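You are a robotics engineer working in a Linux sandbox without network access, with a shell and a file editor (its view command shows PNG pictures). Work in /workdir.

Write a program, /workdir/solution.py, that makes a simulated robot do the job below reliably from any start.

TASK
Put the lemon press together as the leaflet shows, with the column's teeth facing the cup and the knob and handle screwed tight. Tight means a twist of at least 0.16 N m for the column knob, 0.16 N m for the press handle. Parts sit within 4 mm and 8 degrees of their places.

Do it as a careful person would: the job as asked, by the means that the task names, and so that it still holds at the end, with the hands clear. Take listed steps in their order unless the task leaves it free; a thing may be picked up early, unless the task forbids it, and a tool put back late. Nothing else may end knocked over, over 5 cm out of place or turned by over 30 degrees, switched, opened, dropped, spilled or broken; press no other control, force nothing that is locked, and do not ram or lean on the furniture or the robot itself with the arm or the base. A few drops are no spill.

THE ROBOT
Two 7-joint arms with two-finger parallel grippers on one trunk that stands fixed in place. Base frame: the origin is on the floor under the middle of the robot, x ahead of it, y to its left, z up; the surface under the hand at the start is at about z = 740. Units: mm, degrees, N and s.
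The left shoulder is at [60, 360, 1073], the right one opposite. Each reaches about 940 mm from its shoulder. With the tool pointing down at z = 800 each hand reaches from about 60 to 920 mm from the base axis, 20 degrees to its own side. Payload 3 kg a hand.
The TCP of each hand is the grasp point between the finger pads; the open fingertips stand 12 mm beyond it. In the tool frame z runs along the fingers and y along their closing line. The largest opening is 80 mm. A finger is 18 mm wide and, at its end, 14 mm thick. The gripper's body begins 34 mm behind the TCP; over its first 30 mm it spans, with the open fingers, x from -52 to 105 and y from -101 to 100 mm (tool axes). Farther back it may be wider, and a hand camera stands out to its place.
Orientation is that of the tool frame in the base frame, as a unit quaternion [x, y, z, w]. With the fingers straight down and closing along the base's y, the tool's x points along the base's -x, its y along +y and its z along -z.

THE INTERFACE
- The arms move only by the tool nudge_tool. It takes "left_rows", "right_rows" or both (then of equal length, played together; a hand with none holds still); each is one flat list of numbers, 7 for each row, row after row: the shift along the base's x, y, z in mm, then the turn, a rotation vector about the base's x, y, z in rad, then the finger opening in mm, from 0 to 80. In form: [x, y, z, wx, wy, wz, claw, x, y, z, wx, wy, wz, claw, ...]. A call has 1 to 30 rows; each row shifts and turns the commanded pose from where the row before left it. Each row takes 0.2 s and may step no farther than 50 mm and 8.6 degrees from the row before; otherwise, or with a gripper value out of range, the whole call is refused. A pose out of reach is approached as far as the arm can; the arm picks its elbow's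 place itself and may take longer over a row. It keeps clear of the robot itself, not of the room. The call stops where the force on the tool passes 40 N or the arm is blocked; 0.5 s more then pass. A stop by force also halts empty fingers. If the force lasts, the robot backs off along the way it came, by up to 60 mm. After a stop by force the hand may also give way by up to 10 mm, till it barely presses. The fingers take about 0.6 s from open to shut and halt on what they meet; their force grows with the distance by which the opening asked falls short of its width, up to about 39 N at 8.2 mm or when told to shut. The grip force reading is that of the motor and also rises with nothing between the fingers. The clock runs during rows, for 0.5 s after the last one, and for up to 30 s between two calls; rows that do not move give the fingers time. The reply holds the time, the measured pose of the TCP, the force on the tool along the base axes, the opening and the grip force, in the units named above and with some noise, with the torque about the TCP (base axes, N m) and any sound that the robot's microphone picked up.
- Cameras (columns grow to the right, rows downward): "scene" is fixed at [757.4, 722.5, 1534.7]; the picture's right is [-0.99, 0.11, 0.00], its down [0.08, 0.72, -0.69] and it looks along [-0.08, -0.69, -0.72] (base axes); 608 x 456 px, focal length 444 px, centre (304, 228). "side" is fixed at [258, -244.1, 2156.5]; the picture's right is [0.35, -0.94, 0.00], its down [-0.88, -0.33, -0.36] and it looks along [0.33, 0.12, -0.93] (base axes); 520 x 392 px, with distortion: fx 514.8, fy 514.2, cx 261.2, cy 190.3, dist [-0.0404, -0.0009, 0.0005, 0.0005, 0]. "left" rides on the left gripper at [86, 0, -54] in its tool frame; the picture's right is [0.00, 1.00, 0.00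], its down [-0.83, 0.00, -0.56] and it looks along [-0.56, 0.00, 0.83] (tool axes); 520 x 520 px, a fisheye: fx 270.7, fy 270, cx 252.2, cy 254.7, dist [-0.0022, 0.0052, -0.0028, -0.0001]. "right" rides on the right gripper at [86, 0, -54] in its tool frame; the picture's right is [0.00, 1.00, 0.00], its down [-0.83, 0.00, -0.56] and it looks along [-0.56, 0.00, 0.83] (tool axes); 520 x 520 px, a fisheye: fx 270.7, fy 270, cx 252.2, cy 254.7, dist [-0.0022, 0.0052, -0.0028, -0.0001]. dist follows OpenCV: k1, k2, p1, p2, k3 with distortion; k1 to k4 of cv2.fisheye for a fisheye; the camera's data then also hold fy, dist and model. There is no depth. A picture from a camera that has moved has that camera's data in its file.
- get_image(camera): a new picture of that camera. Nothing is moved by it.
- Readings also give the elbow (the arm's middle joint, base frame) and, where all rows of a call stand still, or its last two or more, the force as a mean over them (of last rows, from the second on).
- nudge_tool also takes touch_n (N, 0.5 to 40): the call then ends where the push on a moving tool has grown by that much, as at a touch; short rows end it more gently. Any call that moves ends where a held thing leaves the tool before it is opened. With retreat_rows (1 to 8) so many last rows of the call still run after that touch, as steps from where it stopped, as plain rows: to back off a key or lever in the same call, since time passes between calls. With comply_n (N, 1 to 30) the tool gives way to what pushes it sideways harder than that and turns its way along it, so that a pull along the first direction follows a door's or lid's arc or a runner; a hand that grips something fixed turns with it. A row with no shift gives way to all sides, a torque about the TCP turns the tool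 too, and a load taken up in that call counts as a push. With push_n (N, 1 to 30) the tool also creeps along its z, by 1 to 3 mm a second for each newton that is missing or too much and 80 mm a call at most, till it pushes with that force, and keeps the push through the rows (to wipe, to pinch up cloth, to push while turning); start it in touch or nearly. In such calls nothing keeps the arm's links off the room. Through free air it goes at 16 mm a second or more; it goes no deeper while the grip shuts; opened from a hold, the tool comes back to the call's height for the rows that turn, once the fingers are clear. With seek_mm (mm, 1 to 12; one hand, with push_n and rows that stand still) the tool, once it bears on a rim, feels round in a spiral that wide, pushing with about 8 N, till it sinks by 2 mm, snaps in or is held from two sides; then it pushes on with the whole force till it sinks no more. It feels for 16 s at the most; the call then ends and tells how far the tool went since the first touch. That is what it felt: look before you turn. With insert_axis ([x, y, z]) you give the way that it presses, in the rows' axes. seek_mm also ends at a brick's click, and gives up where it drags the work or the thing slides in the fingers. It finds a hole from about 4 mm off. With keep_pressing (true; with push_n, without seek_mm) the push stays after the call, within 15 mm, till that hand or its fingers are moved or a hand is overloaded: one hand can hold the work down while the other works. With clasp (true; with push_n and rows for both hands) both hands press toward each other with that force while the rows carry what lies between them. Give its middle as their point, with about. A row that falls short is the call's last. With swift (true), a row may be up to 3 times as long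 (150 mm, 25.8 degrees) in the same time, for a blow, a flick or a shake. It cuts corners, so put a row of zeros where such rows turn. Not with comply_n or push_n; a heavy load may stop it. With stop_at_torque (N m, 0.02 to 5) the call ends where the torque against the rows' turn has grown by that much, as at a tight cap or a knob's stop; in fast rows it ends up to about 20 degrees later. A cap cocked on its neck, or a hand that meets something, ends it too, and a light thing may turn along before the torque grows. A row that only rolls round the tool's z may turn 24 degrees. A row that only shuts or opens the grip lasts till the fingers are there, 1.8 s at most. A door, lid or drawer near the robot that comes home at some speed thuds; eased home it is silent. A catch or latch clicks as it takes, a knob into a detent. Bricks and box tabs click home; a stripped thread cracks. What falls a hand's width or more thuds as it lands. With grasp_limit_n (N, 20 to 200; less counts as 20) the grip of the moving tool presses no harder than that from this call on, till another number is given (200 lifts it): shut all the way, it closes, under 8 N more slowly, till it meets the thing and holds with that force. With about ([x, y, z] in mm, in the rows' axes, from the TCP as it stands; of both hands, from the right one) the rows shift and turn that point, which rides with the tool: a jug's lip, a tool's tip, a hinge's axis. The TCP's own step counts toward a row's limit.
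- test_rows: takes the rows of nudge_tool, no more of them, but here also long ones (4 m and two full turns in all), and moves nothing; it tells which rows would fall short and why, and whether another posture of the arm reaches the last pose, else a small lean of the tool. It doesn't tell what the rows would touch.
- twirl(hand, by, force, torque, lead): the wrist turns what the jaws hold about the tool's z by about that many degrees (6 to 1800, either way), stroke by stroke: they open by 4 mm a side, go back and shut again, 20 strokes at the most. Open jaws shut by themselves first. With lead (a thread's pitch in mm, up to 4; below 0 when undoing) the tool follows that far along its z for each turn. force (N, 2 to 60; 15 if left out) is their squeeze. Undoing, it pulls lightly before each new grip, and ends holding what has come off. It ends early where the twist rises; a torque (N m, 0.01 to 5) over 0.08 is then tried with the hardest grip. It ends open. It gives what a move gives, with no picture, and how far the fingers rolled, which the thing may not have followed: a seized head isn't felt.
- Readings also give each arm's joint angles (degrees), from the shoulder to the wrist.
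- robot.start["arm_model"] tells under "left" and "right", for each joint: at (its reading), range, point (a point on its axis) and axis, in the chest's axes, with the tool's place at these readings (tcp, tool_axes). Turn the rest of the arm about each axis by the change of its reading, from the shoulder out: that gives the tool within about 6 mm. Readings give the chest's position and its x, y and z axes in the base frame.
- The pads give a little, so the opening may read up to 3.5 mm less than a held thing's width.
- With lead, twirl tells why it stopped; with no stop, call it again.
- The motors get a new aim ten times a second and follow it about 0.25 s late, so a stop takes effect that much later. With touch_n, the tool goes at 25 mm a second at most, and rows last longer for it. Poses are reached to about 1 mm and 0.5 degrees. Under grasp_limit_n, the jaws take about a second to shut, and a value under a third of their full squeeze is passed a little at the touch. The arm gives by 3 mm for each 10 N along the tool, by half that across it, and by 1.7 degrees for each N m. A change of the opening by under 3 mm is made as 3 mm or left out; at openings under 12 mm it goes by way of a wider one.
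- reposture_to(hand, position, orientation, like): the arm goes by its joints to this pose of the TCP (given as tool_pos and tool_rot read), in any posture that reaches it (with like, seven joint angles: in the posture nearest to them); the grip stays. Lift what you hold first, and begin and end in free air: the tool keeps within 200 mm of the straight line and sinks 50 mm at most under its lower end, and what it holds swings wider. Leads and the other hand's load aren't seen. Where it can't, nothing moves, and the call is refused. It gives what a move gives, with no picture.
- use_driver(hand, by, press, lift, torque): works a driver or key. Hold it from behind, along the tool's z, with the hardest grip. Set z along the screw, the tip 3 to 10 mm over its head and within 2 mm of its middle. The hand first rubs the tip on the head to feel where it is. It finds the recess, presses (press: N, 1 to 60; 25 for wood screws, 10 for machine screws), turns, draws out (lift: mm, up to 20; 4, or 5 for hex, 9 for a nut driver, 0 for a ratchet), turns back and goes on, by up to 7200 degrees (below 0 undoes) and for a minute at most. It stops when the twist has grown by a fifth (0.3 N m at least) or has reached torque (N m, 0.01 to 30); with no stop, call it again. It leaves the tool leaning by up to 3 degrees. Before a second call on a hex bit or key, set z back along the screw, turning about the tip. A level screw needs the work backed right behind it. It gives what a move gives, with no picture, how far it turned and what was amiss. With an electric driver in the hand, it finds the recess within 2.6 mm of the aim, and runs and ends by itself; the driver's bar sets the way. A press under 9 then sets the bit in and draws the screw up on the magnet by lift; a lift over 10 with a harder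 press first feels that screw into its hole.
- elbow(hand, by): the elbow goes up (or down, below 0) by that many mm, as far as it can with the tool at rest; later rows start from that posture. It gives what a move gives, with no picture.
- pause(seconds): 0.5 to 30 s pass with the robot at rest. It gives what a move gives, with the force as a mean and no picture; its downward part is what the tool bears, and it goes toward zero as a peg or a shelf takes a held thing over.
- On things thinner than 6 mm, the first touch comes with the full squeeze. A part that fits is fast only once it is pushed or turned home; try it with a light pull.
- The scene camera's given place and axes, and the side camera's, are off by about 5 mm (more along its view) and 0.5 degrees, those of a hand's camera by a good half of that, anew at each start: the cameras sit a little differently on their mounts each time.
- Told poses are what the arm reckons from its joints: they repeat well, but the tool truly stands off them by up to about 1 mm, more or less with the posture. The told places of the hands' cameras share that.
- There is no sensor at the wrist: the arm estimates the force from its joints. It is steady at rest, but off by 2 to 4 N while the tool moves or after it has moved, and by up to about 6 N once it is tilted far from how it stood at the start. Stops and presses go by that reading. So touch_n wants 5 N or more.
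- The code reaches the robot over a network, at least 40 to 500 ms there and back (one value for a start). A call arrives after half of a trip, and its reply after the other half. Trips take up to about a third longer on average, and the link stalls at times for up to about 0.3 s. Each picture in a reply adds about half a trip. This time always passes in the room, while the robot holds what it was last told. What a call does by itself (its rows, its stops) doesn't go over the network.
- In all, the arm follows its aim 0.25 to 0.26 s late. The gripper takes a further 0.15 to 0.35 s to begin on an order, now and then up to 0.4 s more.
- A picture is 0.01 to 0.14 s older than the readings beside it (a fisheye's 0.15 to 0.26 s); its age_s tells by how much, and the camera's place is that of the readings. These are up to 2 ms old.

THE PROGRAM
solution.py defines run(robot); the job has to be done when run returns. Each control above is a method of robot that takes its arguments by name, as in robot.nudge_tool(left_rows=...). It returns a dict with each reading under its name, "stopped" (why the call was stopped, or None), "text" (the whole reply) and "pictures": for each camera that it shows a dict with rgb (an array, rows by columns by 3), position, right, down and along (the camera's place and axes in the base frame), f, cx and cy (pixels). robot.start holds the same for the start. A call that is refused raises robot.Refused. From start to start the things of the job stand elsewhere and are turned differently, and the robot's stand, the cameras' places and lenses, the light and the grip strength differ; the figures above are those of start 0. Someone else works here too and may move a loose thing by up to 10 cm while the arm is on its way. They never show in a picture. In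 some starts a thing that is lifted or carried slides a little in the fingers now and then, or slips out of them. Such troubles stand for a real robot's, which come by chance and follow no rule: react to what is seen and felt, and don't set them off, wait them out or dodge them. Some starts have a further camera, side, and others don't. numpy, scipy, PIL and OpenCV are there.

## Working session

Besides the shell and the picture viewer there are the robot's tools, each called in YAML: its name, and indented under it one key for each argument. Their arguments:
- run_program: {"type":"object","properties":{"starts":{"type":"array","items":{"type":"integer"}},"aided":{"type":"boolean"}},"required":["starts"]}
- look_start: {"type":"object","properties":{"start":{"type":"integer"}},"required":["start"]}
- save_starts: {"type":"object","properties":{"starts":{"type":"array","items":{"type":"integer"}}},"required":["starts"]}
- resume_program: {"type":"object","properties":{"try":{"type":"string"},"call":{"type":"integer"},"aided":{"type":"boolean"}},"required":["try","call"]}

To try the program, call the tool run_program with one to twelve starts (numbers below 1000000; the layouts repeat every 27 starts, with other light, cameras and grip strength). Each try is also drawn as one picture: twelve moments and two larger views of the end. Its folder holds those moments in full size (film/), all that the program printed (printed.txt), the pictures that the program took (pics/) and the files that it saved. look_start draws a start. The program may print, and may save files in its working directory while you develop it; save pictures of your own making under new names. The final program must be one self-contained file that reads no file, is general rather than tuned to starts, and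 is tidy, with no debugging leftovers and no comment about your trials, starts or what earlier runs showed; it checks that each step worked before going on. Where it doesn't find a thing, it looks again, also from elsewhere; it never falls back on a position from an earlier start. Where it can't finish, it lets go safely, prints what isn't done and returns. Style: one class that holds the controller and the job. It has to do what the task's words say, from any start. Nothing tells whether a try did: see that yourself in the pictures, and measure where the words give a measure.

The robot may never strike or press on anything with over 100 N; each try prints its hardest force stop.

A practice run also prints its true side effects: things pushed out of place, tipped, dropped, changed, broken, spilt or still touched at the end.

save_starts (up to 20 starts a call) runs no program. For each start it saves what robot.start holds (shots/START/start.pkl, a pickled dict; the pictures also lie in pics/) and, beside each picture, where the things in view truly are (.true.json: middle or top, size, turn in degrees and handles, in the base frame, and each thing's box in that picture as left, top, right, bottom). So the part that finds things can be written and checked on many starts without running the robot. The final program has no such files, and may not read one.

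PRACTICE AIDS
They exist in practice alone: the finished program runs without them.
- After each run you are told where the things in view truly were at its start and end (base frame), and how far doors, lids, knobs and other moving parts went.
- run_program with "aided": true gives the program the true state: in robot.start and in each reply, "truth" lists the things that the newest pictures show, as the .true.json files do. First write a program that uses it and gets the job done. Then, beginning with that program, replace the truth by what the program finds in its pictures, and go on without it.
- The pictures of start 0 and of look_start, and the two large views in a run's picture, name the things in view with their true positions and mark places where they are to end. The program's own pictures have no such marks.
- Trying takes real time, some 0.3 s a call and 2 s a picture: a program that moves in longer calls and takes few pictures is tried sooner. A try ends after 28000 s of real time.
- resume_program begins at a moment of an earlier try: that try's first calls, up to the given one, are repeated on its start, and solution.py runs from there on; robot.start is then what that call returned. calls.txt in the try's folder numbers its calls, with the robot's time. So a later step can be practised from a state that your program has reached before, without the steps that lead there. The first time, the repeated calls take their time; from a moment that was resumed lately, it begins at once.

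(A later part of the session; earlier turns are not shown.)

```bash
cd /workdir && cat src/50_plan*
```

```text
# ---------------------------------------------------------------- reach and room

SHOULDERS = dict(left=np.array([60, 360, 1073]), right=np.array([60, -360, 1073]))
SIDE = dict(left=1, right=-1)
UPPER_ARM, FOREARM = 327, 393
STRETCHED = 27                                                  # the elbow's reading at full reach
MARGINS = ((20, 12, 0.7), (12, 6, 2.0), (4, -2, np.inf))      # sideways, upward, and the cost of coming nearer
HAND_POINTS = cloud(HAND, 14)[0]
HAND_CORNERS = np.array([(106, 0, -40), (106, 0, -82), (-53, 0, -34), (0, 102, -34), (0, -102, -34)])
FINGERTIPS = np.array([(x, y, 12) for x in (-9, 9) for y in (-30, 30)])
BOWL = cloud(turned(PAPER, [(0, -60), (34, -50), (53, -28), (60, 0), (0, 0)], sides=12), 22)[0]


def posture(hand, tools):
    """The arm with its elbow up: the wrist's centre, its span from the shoulder, its bend, and its roll off centre."""
    axis = tools[..., :3, 2]
    flange = tools[..., :3, 3] - 207 * axis
    back = SHOULDERS[hand] - flange
    back = unit(back - axis * dot(back, axis)[..., None])
    wrist = flange + 88 * back
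    span, line = length(SHOULDERS[hand] - wrist), unit(SHOULDERS[hand] - wrist)
    cosine = np.minimum((span ** 2 + FOREARM ** 2 - UPPER_ARM ** 2) / (2 * span * FOREARM), 1)[..., None]
    forearm = cosine * line + np.sqrt(1 - cosine ** 2) * unit([0, 0, 1] - line * line[..., 2:])
    bend = np.degrees(np.arctan2(dot(forearm, back), -dot(forearm, axis)))
    roll = np.degrees(np.arctan2(dot(back, tools[..., :3, 1]), dot(back, tools[..., :3, 0])))
    return Record(wrist=wrist, span=span, forearm=forearm, inward=SIDE[hand] * np.cross(back, axis), bend=bend,
                  roll=wrapped(roll + 45 * SIDE[hand]))


def strain(hand, tools):
    """A cost that grows as the arm nears the end of its reach, of its wrist's bend or of its roll."""
    arm = posture(hand, tools)
    shares = np.array([ramp(arm.span, 665, 716), ramp(arm.bend, 20, -12), ramp(abs(arm.roll), 100, 152)])
    return np.where(shares.max(0) < 1, np.tensordot([3, 2, 2], shares ** 2, 1), np.inf)


def lowest(poses, points):
    return (poses[..., 2, :3] @ points.T).min(-1) + poses[..., 2, 3]


def reach_cost(hand, tools, rise):
    """The cost of coming down to these poses from a little higher up."""
    cost = (strain(hand, tools) + strain(hand, shifted(tools, z=rise))) * 0.7 + lean_of(tools) / 40
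    return np.where(lowest(tools, HAND_CORNERS) > TABLE + 2, cost, np.inf)


def forearm_points(hand, tools):
    """The underside of the wrist and the forearm, with the elbow up. They bulge towards the robot's middle."""
    arm = posture(hand, tools)
    return np.concatenate([(arm.wrist + along * arm.forearm + aside * arm.inward)[..., None, :] + BOWL
                           for along, aside in ((0, 0), (0, 72), (80, 70), (160, 45), (240, 0))], -2)


def body_points(hand, tools, gap):
    """Points on the fingers, on the hand and on the forearm."""
    return apply(tools, cloud(both_fingers(FINGER, gap), 6)[0]), apply(tools, HAND_POINTS), forearm_points(hand, tools)


def height_map(poses):
    heights = np.zeros(GRID.shape[:2], np.float32)
    for name, pose in poses.items():
        points = apply(pose, CLOUDS[name])
        np.maximum.at(heights, cells_of(points), points[:, 2].astype(np.float32))
    return heights


def widened(heights, margin):
    return cv2.dilate(heights, cv2.getStructuringElement(cv2.MORPH_ELLIPSE, (2 * round(margin / CELL) + 1,) * 2))


def covered(poses, margin):
    """The cells that these things cover, or come within a margin of."""
    return widened(height_map(poses), margin) > 0


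def lies_on(name, others, poses):
    own, under = (height_map({thing: poses[thing] for thing in things}) for things in ([name], others))
    return np.sum((own > under) & (under > 0)) > 3


def crowding(groups, heights):
    """A cost for each pose that grows as its groups of points come near the things of a height map."""
    cost = 0.0
    limits = [np.maximum(widened(heights, sideways) + upward, TABLE + 1) for sideways, upward, _ in MARGINS]
    for points in groups:
        cells = cells_of(points)
        for limit, (*_, price) in zip(limits, MARGINS):
            cost = cost + np.where(np.any(points[..., 2] < limit[cells], -1), price, 0)
    return cost


def room_about(points, taken):
    """For each group of points, how far it keeps from the cells that are taken."""
    return cv2.distanceTransform((~taken).astype(np.uint8), cv2.DIST_L2, 5)[cells_of(points)].min(-1) * CELL


def lattice(xs, ys, yaws):
    return np.array([standing(x, y, TABLE, yaw) for x in xs for y in ys for yaw in yaws])


def between(hand, start, goal, step, turn_step=7.0):
    """Evenly spaced poses from start to goal, turning the way round that the wrist allows."""
    roll = posture(hand, goal).roll - posture(hand, start).roll
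    yaw = roll + wrapped(yaw_of(goal @ inverse(start)) - roll)
    rest = turn_of(inverse(frame(turn=(0, 0, yaw)) @ start) @ goal)
    shift = (goal - start)[:3, 3]
    count = max(1, math.ceil(length(shift) / step), math.ceil((abs(yaw) + length(rest)) / turn_step))
    shares = np.linspace(0, 1, count + 1)
    way = np.array([frame(turn=(0, 0, share * yaw)) @ start @ frame(turn=share * rest) for share in shares])
    way[:, :3, 3] = start[:3, 3] + shares[:, None] * shift
    return way


def rows_along(way, gap):
    steps = [[*(b - a)[:3, 3], *np.radians(turn_of(b @ inverse(a))), gap] for a, b in zip(way, way[1:])]
    return [float(number) for step in steps for number in step]


# ---------------------------------------------------------------- the parts, in the leaflet's order

def grasps(point, yaws, most, least=0):
    """Tool poses in a part's frame: at this point, with these yaws, leaning so far about the fingers' closing line."""
    return np.array([standing(*point, yaw) @ DOWN @ frame(turn=(0, lean, 0))
                     for yaw in yaws for lean in range(-most, most + 1, 12) if abs(lean) >= least])


def on_axis(yaws, *spans):
    """The same at several heights, each with its span of leans. Those of 72 degrees and more suit a lying part."""
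    return np.concatenate([grasps((0, 0, height), yaws, most, least) for height, least, most in spans])


def part(width, holds, base=None, seat=(0, 0, 0), entry=0, slack=3, is_round=False, let_go=0, touch=7):
    """How a part is handled.

    It is gripped across its width and lowered onto its base. The seat is its place in the foot's frame. Entry and
    let_go are heights over the seat: where it meets its base, and where the hand is done lowering it, within slack.
    """
    return Record(width=width, opening=min(80, width + 22), holds=holds, base=base, seat=frame(seat), entry=entry,
                  slack=slack, is_round=is_round, let_go=let_go, touch=touch)


ANY_YAW, SQUARE, ALONG, ACROSS = range(0, 360, 15), range(0, 360, 90), (0, 180), (90, 270)
ON_THE_RING = np.concatenate([standing(0, -70, 0, angle) @ grasps((41, 0, 14), ACROSS, 24) for angle in range(-210, 31, 15)])
PARTS = dict(
    foot=part(39.6, grasps((0, 0, 55), SQUARE, 36), touch=24),
    cup=part(54.5, on_axis(ANY_YAW, (40, 0, 72), (26, 72, 120), (12, 120, 180)), "foot", (0, -70, 12), 4, 2, True),
    column=part(17.8, on_axis(SQUARE, (176, 0, 72), (110, 72, 120), (55, 84, 108)), "foot", (0, 0, 12), 60),
    arm=part(10, ON_THE_RING, "column", (0, 0, 95), 119, 5),
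    funnel=part(13.6, grasps((54, 0, 46), ALONG, 48), "arm", (0, -70, 72), 35, 5),
    strainer=part(36, grasps((0, 0, 24), ANY_YAW, 48), "funnel", (0, -70, 110), 12, 5, True),
    spring=part(35, on_axis(ANY_YAW, (33, 0, 72), (18, 84, 120)), "column", (0, 0, 122), 92, 8, True, 19),
    head=part(17.8, grasps((0, -30, 37), ACROSS, 48), "column", (0, 0, 157), 57, 6),
    knob=part(29.5, on_axis(ANY_YAW, (16, 0, 60), (9, 72, 120), (4, 132, 180)), "column", (0, 0, 202), 12, 2, True, 8),
    handle=part(25.2, on_axis(ANY_YAW, (100, 0, 72), (80, 72, 120)), "head", (41, 0, 192), 12, 2.5, True, 5.5))
STEPS = list(PARTS)
SCREWED = ("knob", "handle")
PLASTIC = ("foot", "arm", "head")
SELF_RIGHTING = ("cup", "spring", "knob")                       # squat enough to stand up when let go aslant
DETOUR = {**dict.fromkeys(PARTS, 12.0), "column": 25.0}         # the cost of setting a part down on the way
HARD, TOO_HARD = 7.0, 13.0                                      # costs of a grasp
FOOTPRINT = cloud(box(ORANGE, -60, 60, -130, 40, 0, 1), 14)[0]
JOLTED = dict(                                                  # how a part may lie off its seat after a jolt
    funnel=[standing(0, 0, 0, yaw) for yaw in (-40, -27, -14, 14, 27, 40)],
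    strainer=[standing(0, 0, 0, yaw) @ pose for yaw in range(0, 360, 24) for pose in (
        frame((-4, 0, 6), (0, 14, 0)), frame((12, 0, 11)), frame((20, 0, 11)), frame((28, 0, 11)),
        *(frame((0, 0, 24.5), (0, tilt, 0)) @ frame((0, 0, -18)) for tilt in (15, 26, 37)))])


def spins(name, pitch):
    """The turns about its own axis that leave a part as it is."""
    return np.array([standing(0, 0, 0, yaw) for yaw in range(0, 360 if PARTS[name].is_round else 1, pitch)])


def grounded(name, pose):
    """A part that is turned like this pose, on z = 0 and with its middle over the origin."""
    points = apply(pose, CLOUDS[name])
    return shifted(pose, *-points[:, :2].mean(0), -points[:, 2].min())


def rests(name):
    """The ways in which a part may rest: upright, or on any side of its hull that is under its middle."""
    middle = CLOUDS[name].mean(0)
    planes = ConvexHull(SHAPES[name].faces.reshape(-1, 3)).equations
    downs, heights = planes[:, :3], -planes @ [*middle, 1]
    overhang = ((middle + downs * heights[:, None]) @ downs.T + planes[:, 3]).max(1)
    found = [np.array([0, 0, -1.0])]
    for down in downs[[index for index in np.argsort(heights) if overhang[index] < 0.3]]:
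        down = np.array([length(down[:2]), 0, down[2]]) if PARTS[name].is_round else down
        if max(dot(down, other) for other in found) < 0.9:
            found.append(down)
    turns = [Rotation.align_vectors([[0, 0, -1]], [down])[0] for down in found[1:]]
    return [np.eye(4)] + [grounded(name, frame(turn=turn.as_rotvec(degrees=True))) for turn in turns]


def propped_rests(name):
    """The ways in which it may rest on something low: wholly, or with one side."""
    tilts = [frame(turn=(0, tilt, 0)) for tilt in (-20, 20)]
    tilts += [] if PARTS[name].is_round else [frame(turn=(tilt, 0, 0)) for tilt in (-20, 20)]
    return [pose for rest in rests(name) for pose in (shifted(rest, z=6), *(grounded(name, tilt @ rest) for tilt in tilts))]


def stances(name, pose):
    """The ways in which a part may be set down: upright and, if it has fallen over, also part of the way up."""
    tilt = tilt_of(pose)
    if tilt < 45:
        return np.eye(4)[None]
    lying = standing(0, 0, 0, -math.degrees(math.atan2(pose[1, 2], pose[0, 2]))) @ pose
    tilts = (90, 28) if name in SELF_RIGHTING else (90,) if name in IN_BLOCK else (tilt,)
    return np.array([np.eye(4)] + [grounded(name, frame(turn=(0, left - tilt, 0)) @ lying) for left in tilts])


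def seat_of(name, poses):
    """Where a part belongs, going by the pose of its base."""
    spec = PARTS[name]
    return poses[spec.base] @ inverse(PARTS[spec.base].seat) @ spec.seat


def without(poses, *names):
    return {name: pose for name, pose in poses.items() if name not in names}


def cheapest(plans, at_most):
    return min([at_most] + [plan.cost for plan in plans[:1]])
```

```bash
cd /workdir && sed -n 1,380p src/60_job*
```

```text
# ---------------------------------------------------------------- the controller and the job

SEARCH_ORDER = ("leaflet", "foot", "block", "arm", "head", "strainer", "funnel", "cup", "column", "handle", "spring",
                "knob")
STATIONS = dict(left=((560, 290, 80), (640, 470, 20), (790, 280, 50), (660, 90, 80)),        # x, y and finger gap
                right=((560, -250, 80), (640, -360, 20), (770, -260, 50), (660, -60, 80)))
SURE_MATCH, GOOD_MATCH, POOR_MATCH = 0.62, 0.45, 0.35
ON_TABLE = (2, 0.3, 0.01, 2)                                    # the doubt about a thing that has been found
PROBES = ((0, 0), (0, 0), (1.5, 0), (-1.5, 0), (0, 1.5), (0, -1.5))
PITCH, TIGHT = 1.25, 0.16
MOST_TRIES = 9


class LemonPressJob:
    """Moves one part at a time, as the state of the table calls for.

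    An InterruptedError tells that a move went wrong: everything is then looked at anew. A RuntimeError ends the job.
    """

    def __init__(self, robot):
        self.robot = robot
        self.readings = dict(robot.start)
        self.gaps = dict.fromkeys(HANDS, 80.0)
        self.mounts = {}                                        # each hand's camera in its tool frame
        self.table = ANYWHERE
        self.poses = {}                                         # the things that are found and not held
        self.fitted = {}                                        # the parts on the foot, in its frame
        self.riders = dict(foot=self.fitted, block=dict(IN_BLOCK))
        self.tightened = set()
        self.site = None                                        # where the foot is to stand
        self.held = None
        self.tries = Counter()                                  # how often a hand has gone for each part
        self.doubted = set()                                    # the things that once seemed to have been moved

    # ------------------------------------------------------------ moving

    def call(self, control, **arguments):
        """Uses one of the robot's controls. Returns why it was stopped, or None."""
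        reply = getattr(self.robot, control)(**arguments)
        self.readings.update(reply)
        if self.held and reply["stopped"]:
            self.readings.update(self.robot.pause(seconds=1))
        if self.held and self.readings[self.held.hand + "_finger_gap"] < 2.5:
            name, self.held = self.held.name, None
            raise InterruptedError(f"the {name} slipped out of the fingers")
        return reply["stopped"]

    def tool(self, hand):
        turn = Rotation.from_quat(self.readings[hand + "_tool_rot"]).as_rotvec(degrees=True)
        return frame(self.readings[hand + "_tool_pos"], turn)

    def miss(self, hand, goal):
        """How far the tool is from a goal: the larger of the mm and the degrees."""
        error = inverse(goal) @ self.tool(hand)
        return max(length(error[:3, 3]), length(turn_of(error)))

    def follow(self, hand, way, **options):
        """Goes through these poses, a row for each, and rests for a row. Returns why the arm was stopped, or None."""
        way = [*way, way[-1]]
        for first in range(0, len(way) - 1, 30):
            rows = rows_along(way[first:first + 31], self.gaps[hand])
            stopped = self.call("nudge_tool", **{hand + "_rows": rows}, **options)
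            if stopped:
                return stopped
        return None

    def move(self, hand, goal, step=40.0, turn_step=7.0, **options):
        return self.follow(hand, between(hand, self.tool(hand), goal, step, turn_step), **options)

    def settle(self, hand, goal, tries=3):
        for _ in range(tries):
            if self.miss(hand, goal) < 0.6 or self.move(hand, goal, 10):
                break

    def set_gap(self, hand, gap):
        self.gaps[hand] = min(gap, 80.0)
        self.call("nudge_tool", **{hand + "_rows": [0.0] * 6 + [self.gaps[hand]]})

    def obstacles(self, poses):
        """The height map of these things, with a wall beyond the table's ends and back."""
        within = widened(np.logical_or.accumulate(self.table[::-1])[::-1].astype(np.uint8), 32)
        return np.maximum(height_map(poses), np.where(within, 0, TABLE + 200)).astype(np.float32)

    def things_about(self):
        """The things to keep clear of: those that are found, and a lost part where it may have stayed on the press."""
        due = [name for name in self.loose_parts() if self.base_is_ready(name) and not self.held]
        return {**{name: shifted(seat_of(name, self.poses), z=PARTS[name].entry) for name in due}, **self.poses}

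    def clear_levels(self, hand, poses):
        """The height to which each of these tool poses must rise for the arm, with what it holds, to be clear."""
        groups, floor = list(body_points(hand, poses, self.gaps[hand])), TABLE + 45
        if self.held:
            groups.append(apply(poses @ self.held.pose, CLOUDS[self.held.name][::3]))
            floor = TABLE if self.held.name == "foot" else floor
        limit = np.maximum(widened(self.obstacles(self.things_about()), 20), floor) + 14
        lacking = np.max([(limit[cells_of(points)] - points[..., 2]).max(-1) for points in groups], 0)
        return poses[:, 2, 3] + np.maximum(lacking, 0)

    def within_reach(self, hand, pose):
        """The pose raised clear of everything, and drawn towards the shoulder till the arm is not at a stretch."""
        inward = unit((SHOULDERS[hand] - pose[:3, 3]) * [1, 1, 0])
        poses = np.array([shifted(pose, *distance * inward) for distance in range(0, 150, 8)])
        poses[:, 2, 3] = self.clear_levels(hand, poses)
        return poses[np.argmax(posture(hand, poses).span < 708)]

    def route(self, hand, goal, step):
        """The way from above the tool to above the goal, over whatever is between. A load is kept low."""
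        way = between(hand, self.tool(hand), goal, step)
        if self.held:
            way[1:-1, 2, 3] = way[:, 2, 3].min()
        rows = np.arange(len(way))
        way[:, 2, 3] = (self.clear_levels(hand, way) - 1.3 * step * abs(rows - rows[:, None])).max(1)
        return way

    def reposture(self, hand, goal, angles):
        self.call("reposture_to", hand=hand, position=goal[:3, 3].tolist(), like=[float(angle) for angle in angles],
                  orientation=Rotation.from_matrix(goal[:3, :3]).as_quat().tolist())

    def elbow_is_locked(self, hand):
        """Whether the elbow has snapped through at full stretch, so that rows cannot draw the hand back."""
        return self.readings[hand + "_joint angles"][3] < STRETCHED - 7

    def unlock_elbow(self, hand):
        if self.elbow_is_locked(hand):
            angles = np.array(self.readings[hand + "_joint angles"])
            self.reposture(hand, self.tool(hand), angles + (STRETCHED - angles[3]) * np.array([0, -1, 0, 2, 0, -1, 0]))

    def travel(self, hand, goal, stay_up=False):
        """Goes up, across and down to the goal. Returns whether it got there."""
        heavy = self.held and self.held.name == "foot"          # its sway alone may stop the arm
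        step = 12 if heavy else 20 if self.held else 30
        for _ in range(4):
            self.unlock_elbow(hand)
            way = self.route(hand, goal, step)
            end = way[-1] if stay_up else goal
            stopped = self.miss(hand, way[0]) > 2 and self.move(hand, way[0], step)
            stopped = stopped or self.miss(hand, way[-1]) > 2 and self.follow(hand, way)
            if not stopped and self.miss(hand, way[-1]) < 9 and self.miss(hand, end) > 2:
                stopped = self.move(hand, end, step)
            if not (stopped and heavy or self.elbow_is_locked(hand)):
                break
        return self.miss(hand, end) < 9

    def go(self, hand, goal, stay_up=False):
        if not self.travel(hand, goal, stay_up):
            raise InterruptedError(f"the {hand} hand was held up on its way")

    def park(self, hand):
        rest = standing(420, 370 * SIDE[hand] + 30, TABLE + 350) @ DOWN
        if self.miss(hand, rest) > 10:
            level = max(TABLE + 290, height_map(without(self.things_about(), "leaflet")).max() + 60)
            self.move(hand, shifted(self.tool(hand), z=max(0, level - self.tool(hand)[2, 3])))
            self.reposture(hand, rest, self.robot.start[hand + "_joint angles"])

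    def reaches(self, hand, poses):
        """Whether the robot reckons that the tool gets through these poses, in this order."""
        poses = [self.tool(hand), *poses]
        way = [poses[0]] + [pose for a, b in zip(poses, poses[1:]) for pose in between(hand, a, b, 200, 45)[1:]]
        return "fall short" not in self.robot.test_rows(**{hand + "_rows": rows_along(way[:31], 80)})["text"]

    # ------------------------------------------------------------ seeing

    def look(self, hand):
        self.call("get_image", camera=hand)
        picture, tool = self.readings["pictures"][hand], self.tool(hand)
        return Record(rgb=picture["rgb"].astype(np.float32), hand=hand, tool=tool, dist=list(picture["dist"]),
                      gap=self.readings[hand + "_finger_gap"], eye=tool @ self.mounts.get(hand, CAMERA_MOUNT),
                      focal=np.array([picture["f"], picture["fy"]]), centre=np.array([picture["cx"], picture["cy"]]))

    def look_about(self, hand, pose):
        """Views from either side of a pose, as low as is safe."""
        sides = [self.within_reach(hand, pose @ frame((0, side, 0))) for side in (-50, 50)]
        return [self.look(hand) for side in sides if self.travel(hand, side, stay_up=True)]

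    def look_round_press(self, hand):
        """Slanting views of the press from three sides."""
        middle = (self.poses["foot"] @ frame((0, -45, 115)))[:3, 3]
        facing = math.degrees(math.atan2(*(middle - SHOULDERS[hand])[1::-1]))
        poses = np.array([standing(*middle, facing + yaw) @ frame((-105, 0, 80)) @ DOWN for yaw in (-70, 0, 70)])
        self.gaps[hand] = 80.0
        return [self.look(hand) for pose in poses if self.travel(hand, self.within_reach(hand, pose))]

    def calibrate(self, hand, views):
        """Finds how the camera sits on its mount, from where it sees its own fingers."""
        sights = [(Record(**{**vars(view), "eye": CAMERA_MOUNT}), both_fingers(FINGER_LINES, view.gap), [])
                  for view in views]
        result = fit(sights, CAMERA_MOUNT, (1.9, 1.9, 4.5, 0.2, 0.2, 0.2), 20)
        if result.match >= GOOD_MATCH:
            self.mounts[hand] = inverse(result.motion) @ CAMERA_MOUNT
            for view in views:
                view.eye = view.tool @ self.mounts[hand]

    def blockers(self, view, name):
        """The triangles that may hide a thing in a view: the hand, what it holds, and the other things."""
        faces = [apply(view.tool, joined(PALM, both_fingers(FINGER, view.gap)).faces)]
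        if self.held and self.held.name != name:
            faces.append(apply(view.tool @ self.held.pose, SHAPES[self.held.name].faces))
        return faces + [apply(pose, SHAPES[other].faces) for other, pose in self.poses.items() if other != name]

    def with_riders(self, name):
        riders = self.riders.get(name, {})
        return joined(SHAPES[name], *(placed(SHAPES[rider], pose) for rider, pose in riders.items()))

    def free_things(self):
        return [name for name in SEARCH_ORDER if all(name not in riders for riders in self.riders.values())]

    def put(self, name, pose):
        self.poses[name] = pose
        for base, riders in self.riders.items():
            if name == base:
                self.poses.update({rider: pose @ relative for rider, relative in riders.items()})
            elif name in riders:
                riders[name] = inverse(self.poses[base]) @ pose

    def forget(self, name):
        """Drops what is known of the place of a thing, and of what it carries. The press stays as it is."""
        self.riders["block"].pop(name, None)
        if name not in self.fitted:
            self.poses = without(self.poses, name, *self.riders.get(name, ()))

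    def measure(self, name, pose, views, spread, reach, shape=None):
        """Fits a thing's shape to views. The spread is the doubt sideways, upward, in tilt and in yaw."""
        sideways, upward, tilt, yaw = spread
        axes = pose
        if tilt_of(pose) > 15:
            axes, upward, tilt = frame(apply(pose, CLOUDS[name]).mean(0)), max(upward, 1), max(tilt, 2)
        elif name in PARTS and PARTS[name].is_round:
            yaw = 0.01
        sights = [(view, placed(shape or SHAPES[name], pose), self.blockers(view, name)) for view in views]
        result = fit(sights, axes, (sideways, sideways, upward, tilt, tilt, yaw), reach)
        result.pose = result.motion @ pose
        return result

    def locate(self, name, views, spread, reach=12):
        """Corrects the pose of a thing, if the views show it about where it was thought to be. Returns the match."""
        result = self.measure(name, self.poses[name], views, spread, reach)
        if result.match >= GOOD_MATCH:
            self.put(name, result.pose)
            if name == "column" and name not in self.fitted:
                self.orient(name, views, teeth, [standing(0, 0, 0, yaw) for yaw in SQUARE])
            if name == "cup" and tilt_of(result.pose) > 45:
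                self.orient(name, views, mouth, [np.eye(4), frame((0, 0, 52), (180, 0, 0))])
            if name == "spring" and dot(result.pose[:3, 2], (-1, 0, 2)) < 0:        # either end will do as its top
                self.put(name, result.pose @ frame((0, 0, 35.2), (180, 0, 0)))
        return result.match

    def orient(self, name, views, mark, turns):
        """Of the turns that leave a part's outline as it is, takes one that shows its mark, or else one that may."""
        poses = self.poses[name] @ np.array(turns)
        seen = np.fmax.reduce([[mark(view, pose, self.blockers(view, name)) for pose in poses] for view in views])
        self.put(name, poses[np.argmax(np.nan_to_num(seen, nan=1))])

    def locate_held(self, views):
        """Corrects the pose of the held part in the hand, in which it may have slid down or swung."""
        held = self.held
        sights = [(Record(**{**vars(view), "eye": self.mounts[held.hand]}),
                   [apply(inverse(view.tool), faces) for faces in self.blockers(view, held.name)]) for view in views]

        def attempt(pose, sights, spread, reach, bonus):
            shape = placed(SHAPES[held.name], pose)
            result = fit([(view, shape, blockers) for view, blockers in sights], np.eye(4), spread, reach)
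            return Record(pose=result.motion @ pose, match=result.match, merit=result.match + bonus)

        results = [attempt(held.pose, sights, (0.8, 0.5, 0.8, 0.6, 1.5, 0.8), 8, 0.05),
                   attempt(held.pose, sights, (3, 1, 4, 1, 6, 1.5), 30, 0)]
        if max(result.match for result in results) < held.match - 0.1:
            for slide, swing in itertools.product((0, 8, 16, 24), (-18, 0, 18)):
                pose = frame(-slide * views[-1].tool[2, :3], (0, swing, 0)) @ held.pose
                results.append(attempt(pose, sights[-1:], (3, 1, 3, 1, 6, 1.5), 24, -0.05))
        best = max(results, key=lambda result: result.merit)
        if best.match >= POOR_MATCH:
            held.pose, held.match = best.pose, best.match

    def watch(self, view):
        """Checks that a view shows the things nearby where they were."""
        for name in self.free_things():
            if name not in self.doubted and length(self.poses[name][:2, 3] - view.tool[:2, 3]) < 260:
                result = self.measure(name, self.poses[name], [view], ON_TABLE, 6)
                if result.seen > 0.5 and result.match < POOR_MATCH:
                    self.doubted.add(name)
                    raise InterruptedError(f"the {name} is not where it was")

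    def find_in_block(self, name, views):
        """The best fit of a part in the drying block, which looks the same from both sides."""
        places = [self.poses["block"] @ standing(0, 0, 0, yaw) @ IN_BLOCK[name] for yaw in ALONG]
        results = [self.measure(name, place, nearest(views, place), (2, 1, 1.5, 3), 12) for place in places]
        return max(results, key=lambda result: result.match)

    def find_on_press(self, name, views):
        """The best fit of a part at its seat, or as a jolt may have left it."""
        seat = seat_of(name, self.poses)
        seated = self.measure(name, seat, views, (1.5, 2.5, 2, 2), 16)
        jolted = [self.measure(name, seat @ jolt, views, (3, 1.5, 4, 5), 10) for jolt in JOLTED.get(name, ())]
        bonus = 0.07 if name == "strainer" else 0.03
        return max([seated, *jolted], key=lambda result: result.match + bonus * (result is seated))

    def find_by_colour(self, name, rest, free, volume, views, propped=False):
        """The best fit of a thing that rests in this way, at the likeliest of the free places."""
        shape, yaws = self.with_riders(name), np.arange(0, 360, 8.0)
        if name == "leaflet":
            free, yaws = free | True, np.arange(-135, -44, 3.0)
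        elif name in PARTS and PARTS[name].is_round and abs(rest[2, 2]) > 0.99:
            yaws = yaws[:1]
        rough, fine = ((8, 3, 7, 7), (2, 1.5, 3, 2)) if propped else ((8, 0.1, 0.01, 7), ON_TABLE)
        results = []
        for place in likely_places(volume, placed(LIDDED.get(name, shape), rest), yaws, free, 6):
            near = nearest(views, place)
            pose = self.measure(name, place @ rest, near, rough, 20, shape).pose
            results.append(self.measure(name, pose, near, fine, 6, shape))
        return max(results, key=lambda result: result.match)

    def search(self, name, volumes, views):
        """Looks for a thing on the table and in the block; if it may have fallen, also on the press and on others."""
        fallen = name in STEPS[1:] and self.tries[name]
        free = (self.table | np.roll(self.table, -8 * bool(fallen), 0)) & ~covered(self.poses, 4)
        results = [self.find_by_colour(name, rest, free, volume, views)
                   for rest in (rests(name) if fallen else [np.eye(4)]) for volume in volumes]
        if name in IN_BLOCK and "block" in self.poses:
            results.append(self.find_in_block(name, views))
        if fallen and self.base_is_ready(name):
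            results.append(self.find_on_press(name, nearest(views, self.poses["foot"])))
        if fallen and max(result.match for result in results) < SURE_MATCH:
            unlike = [other for other in SHAPES if (other in PLASTIC) != (name in PLASTIC)]
            free = covered(without(self.poses, "leaflet"), 70) & ~covered(without(self.poses, "block", *unlike), 4)
            results += [self.find_by_colour(name, rest, free, volumes[1], views, True) for rest in propped_rests(name)]
        best = max(results, key=lambda result: result.match + 0.03 * (tilt_of(result.pose) < 15))
        if best.match >= GOOD_MATCH:
            self.put(name, best.pose)
            self.locate(name, nearest(views, best.pose), ON_TABLE, 4)

    def survey(self):
        """Looks over the table with both hands, from new places each round, till everything is found."""
        for shift in ((0, 0), (-50, 40), (10, -45)):
            views = []
            for hand, other in (HANDS, HANDS[::-1]):
                self.park(other)
                for x, y, gap in STATIONS[hand]:
                    self.gaps[hand] = gap
                    self.travel(hand, shifted(standing(x, y, TABLE + 300), *shift) @ DOWN, stay_up=True)
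                    views.append(self.look(hand))
                if hand not in self.mounts:
                    self.calibrate(hand, [view for view in views if view.hand == hand])
            self.table = table_top(views)
            volumes = tone_volume(views), tone_volume(views, self.table)
            if self.fitted and "foot" in self.poses:
                views += self.look_round_press(hand)
            self.park(hand)
            for name in self.free_things():
                if name in self.poses and self.locate(name, nearest(views, self.poses[name]), ON_TABLE, 6) < GOOD_MATCH:
                    self.forget(name)
            for name in self.free_things():
                if name not in self.poses:
                    self.search(name, volumes, views)
            missing = [name for name in SHAPES if name not in self.poses]
            missing += [f"fingers of the {hand} hand" for hand in HANDS if hand not in self.mounts]
            if not missing:
                self.take_stock(nearest(views, self.poses["foot"]))
                return
        raise RuntimeError("the cameras did not find the " + " and the ".join(missing))

    # ------------------------------------------------------------ the state of the press

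    def loose_parts(self):
        return [name for name in STEPS[1:] if name not in self.fitted]

    def base_is_ready(self, name):
        return "foot" in self.poses and PARTS[name].base in ("foot", *self.fitted)

    def seat_error(self, name):
        return inverse(seat_of(name, self.poses)) @ self.poses[name]

    def in_place(self, name):
        error = self.seat_error(name)
        return length(error[:3, 3]) < 4 and (tilt_of(error) if PARTS[name].is_round else length(turn_of(error))) < 7

    def take_stock(self, views):
        """Counts the parts that are in place as fitted, after a new look at those that a jolt may have shifted."""
        for name in JOLTED:
```

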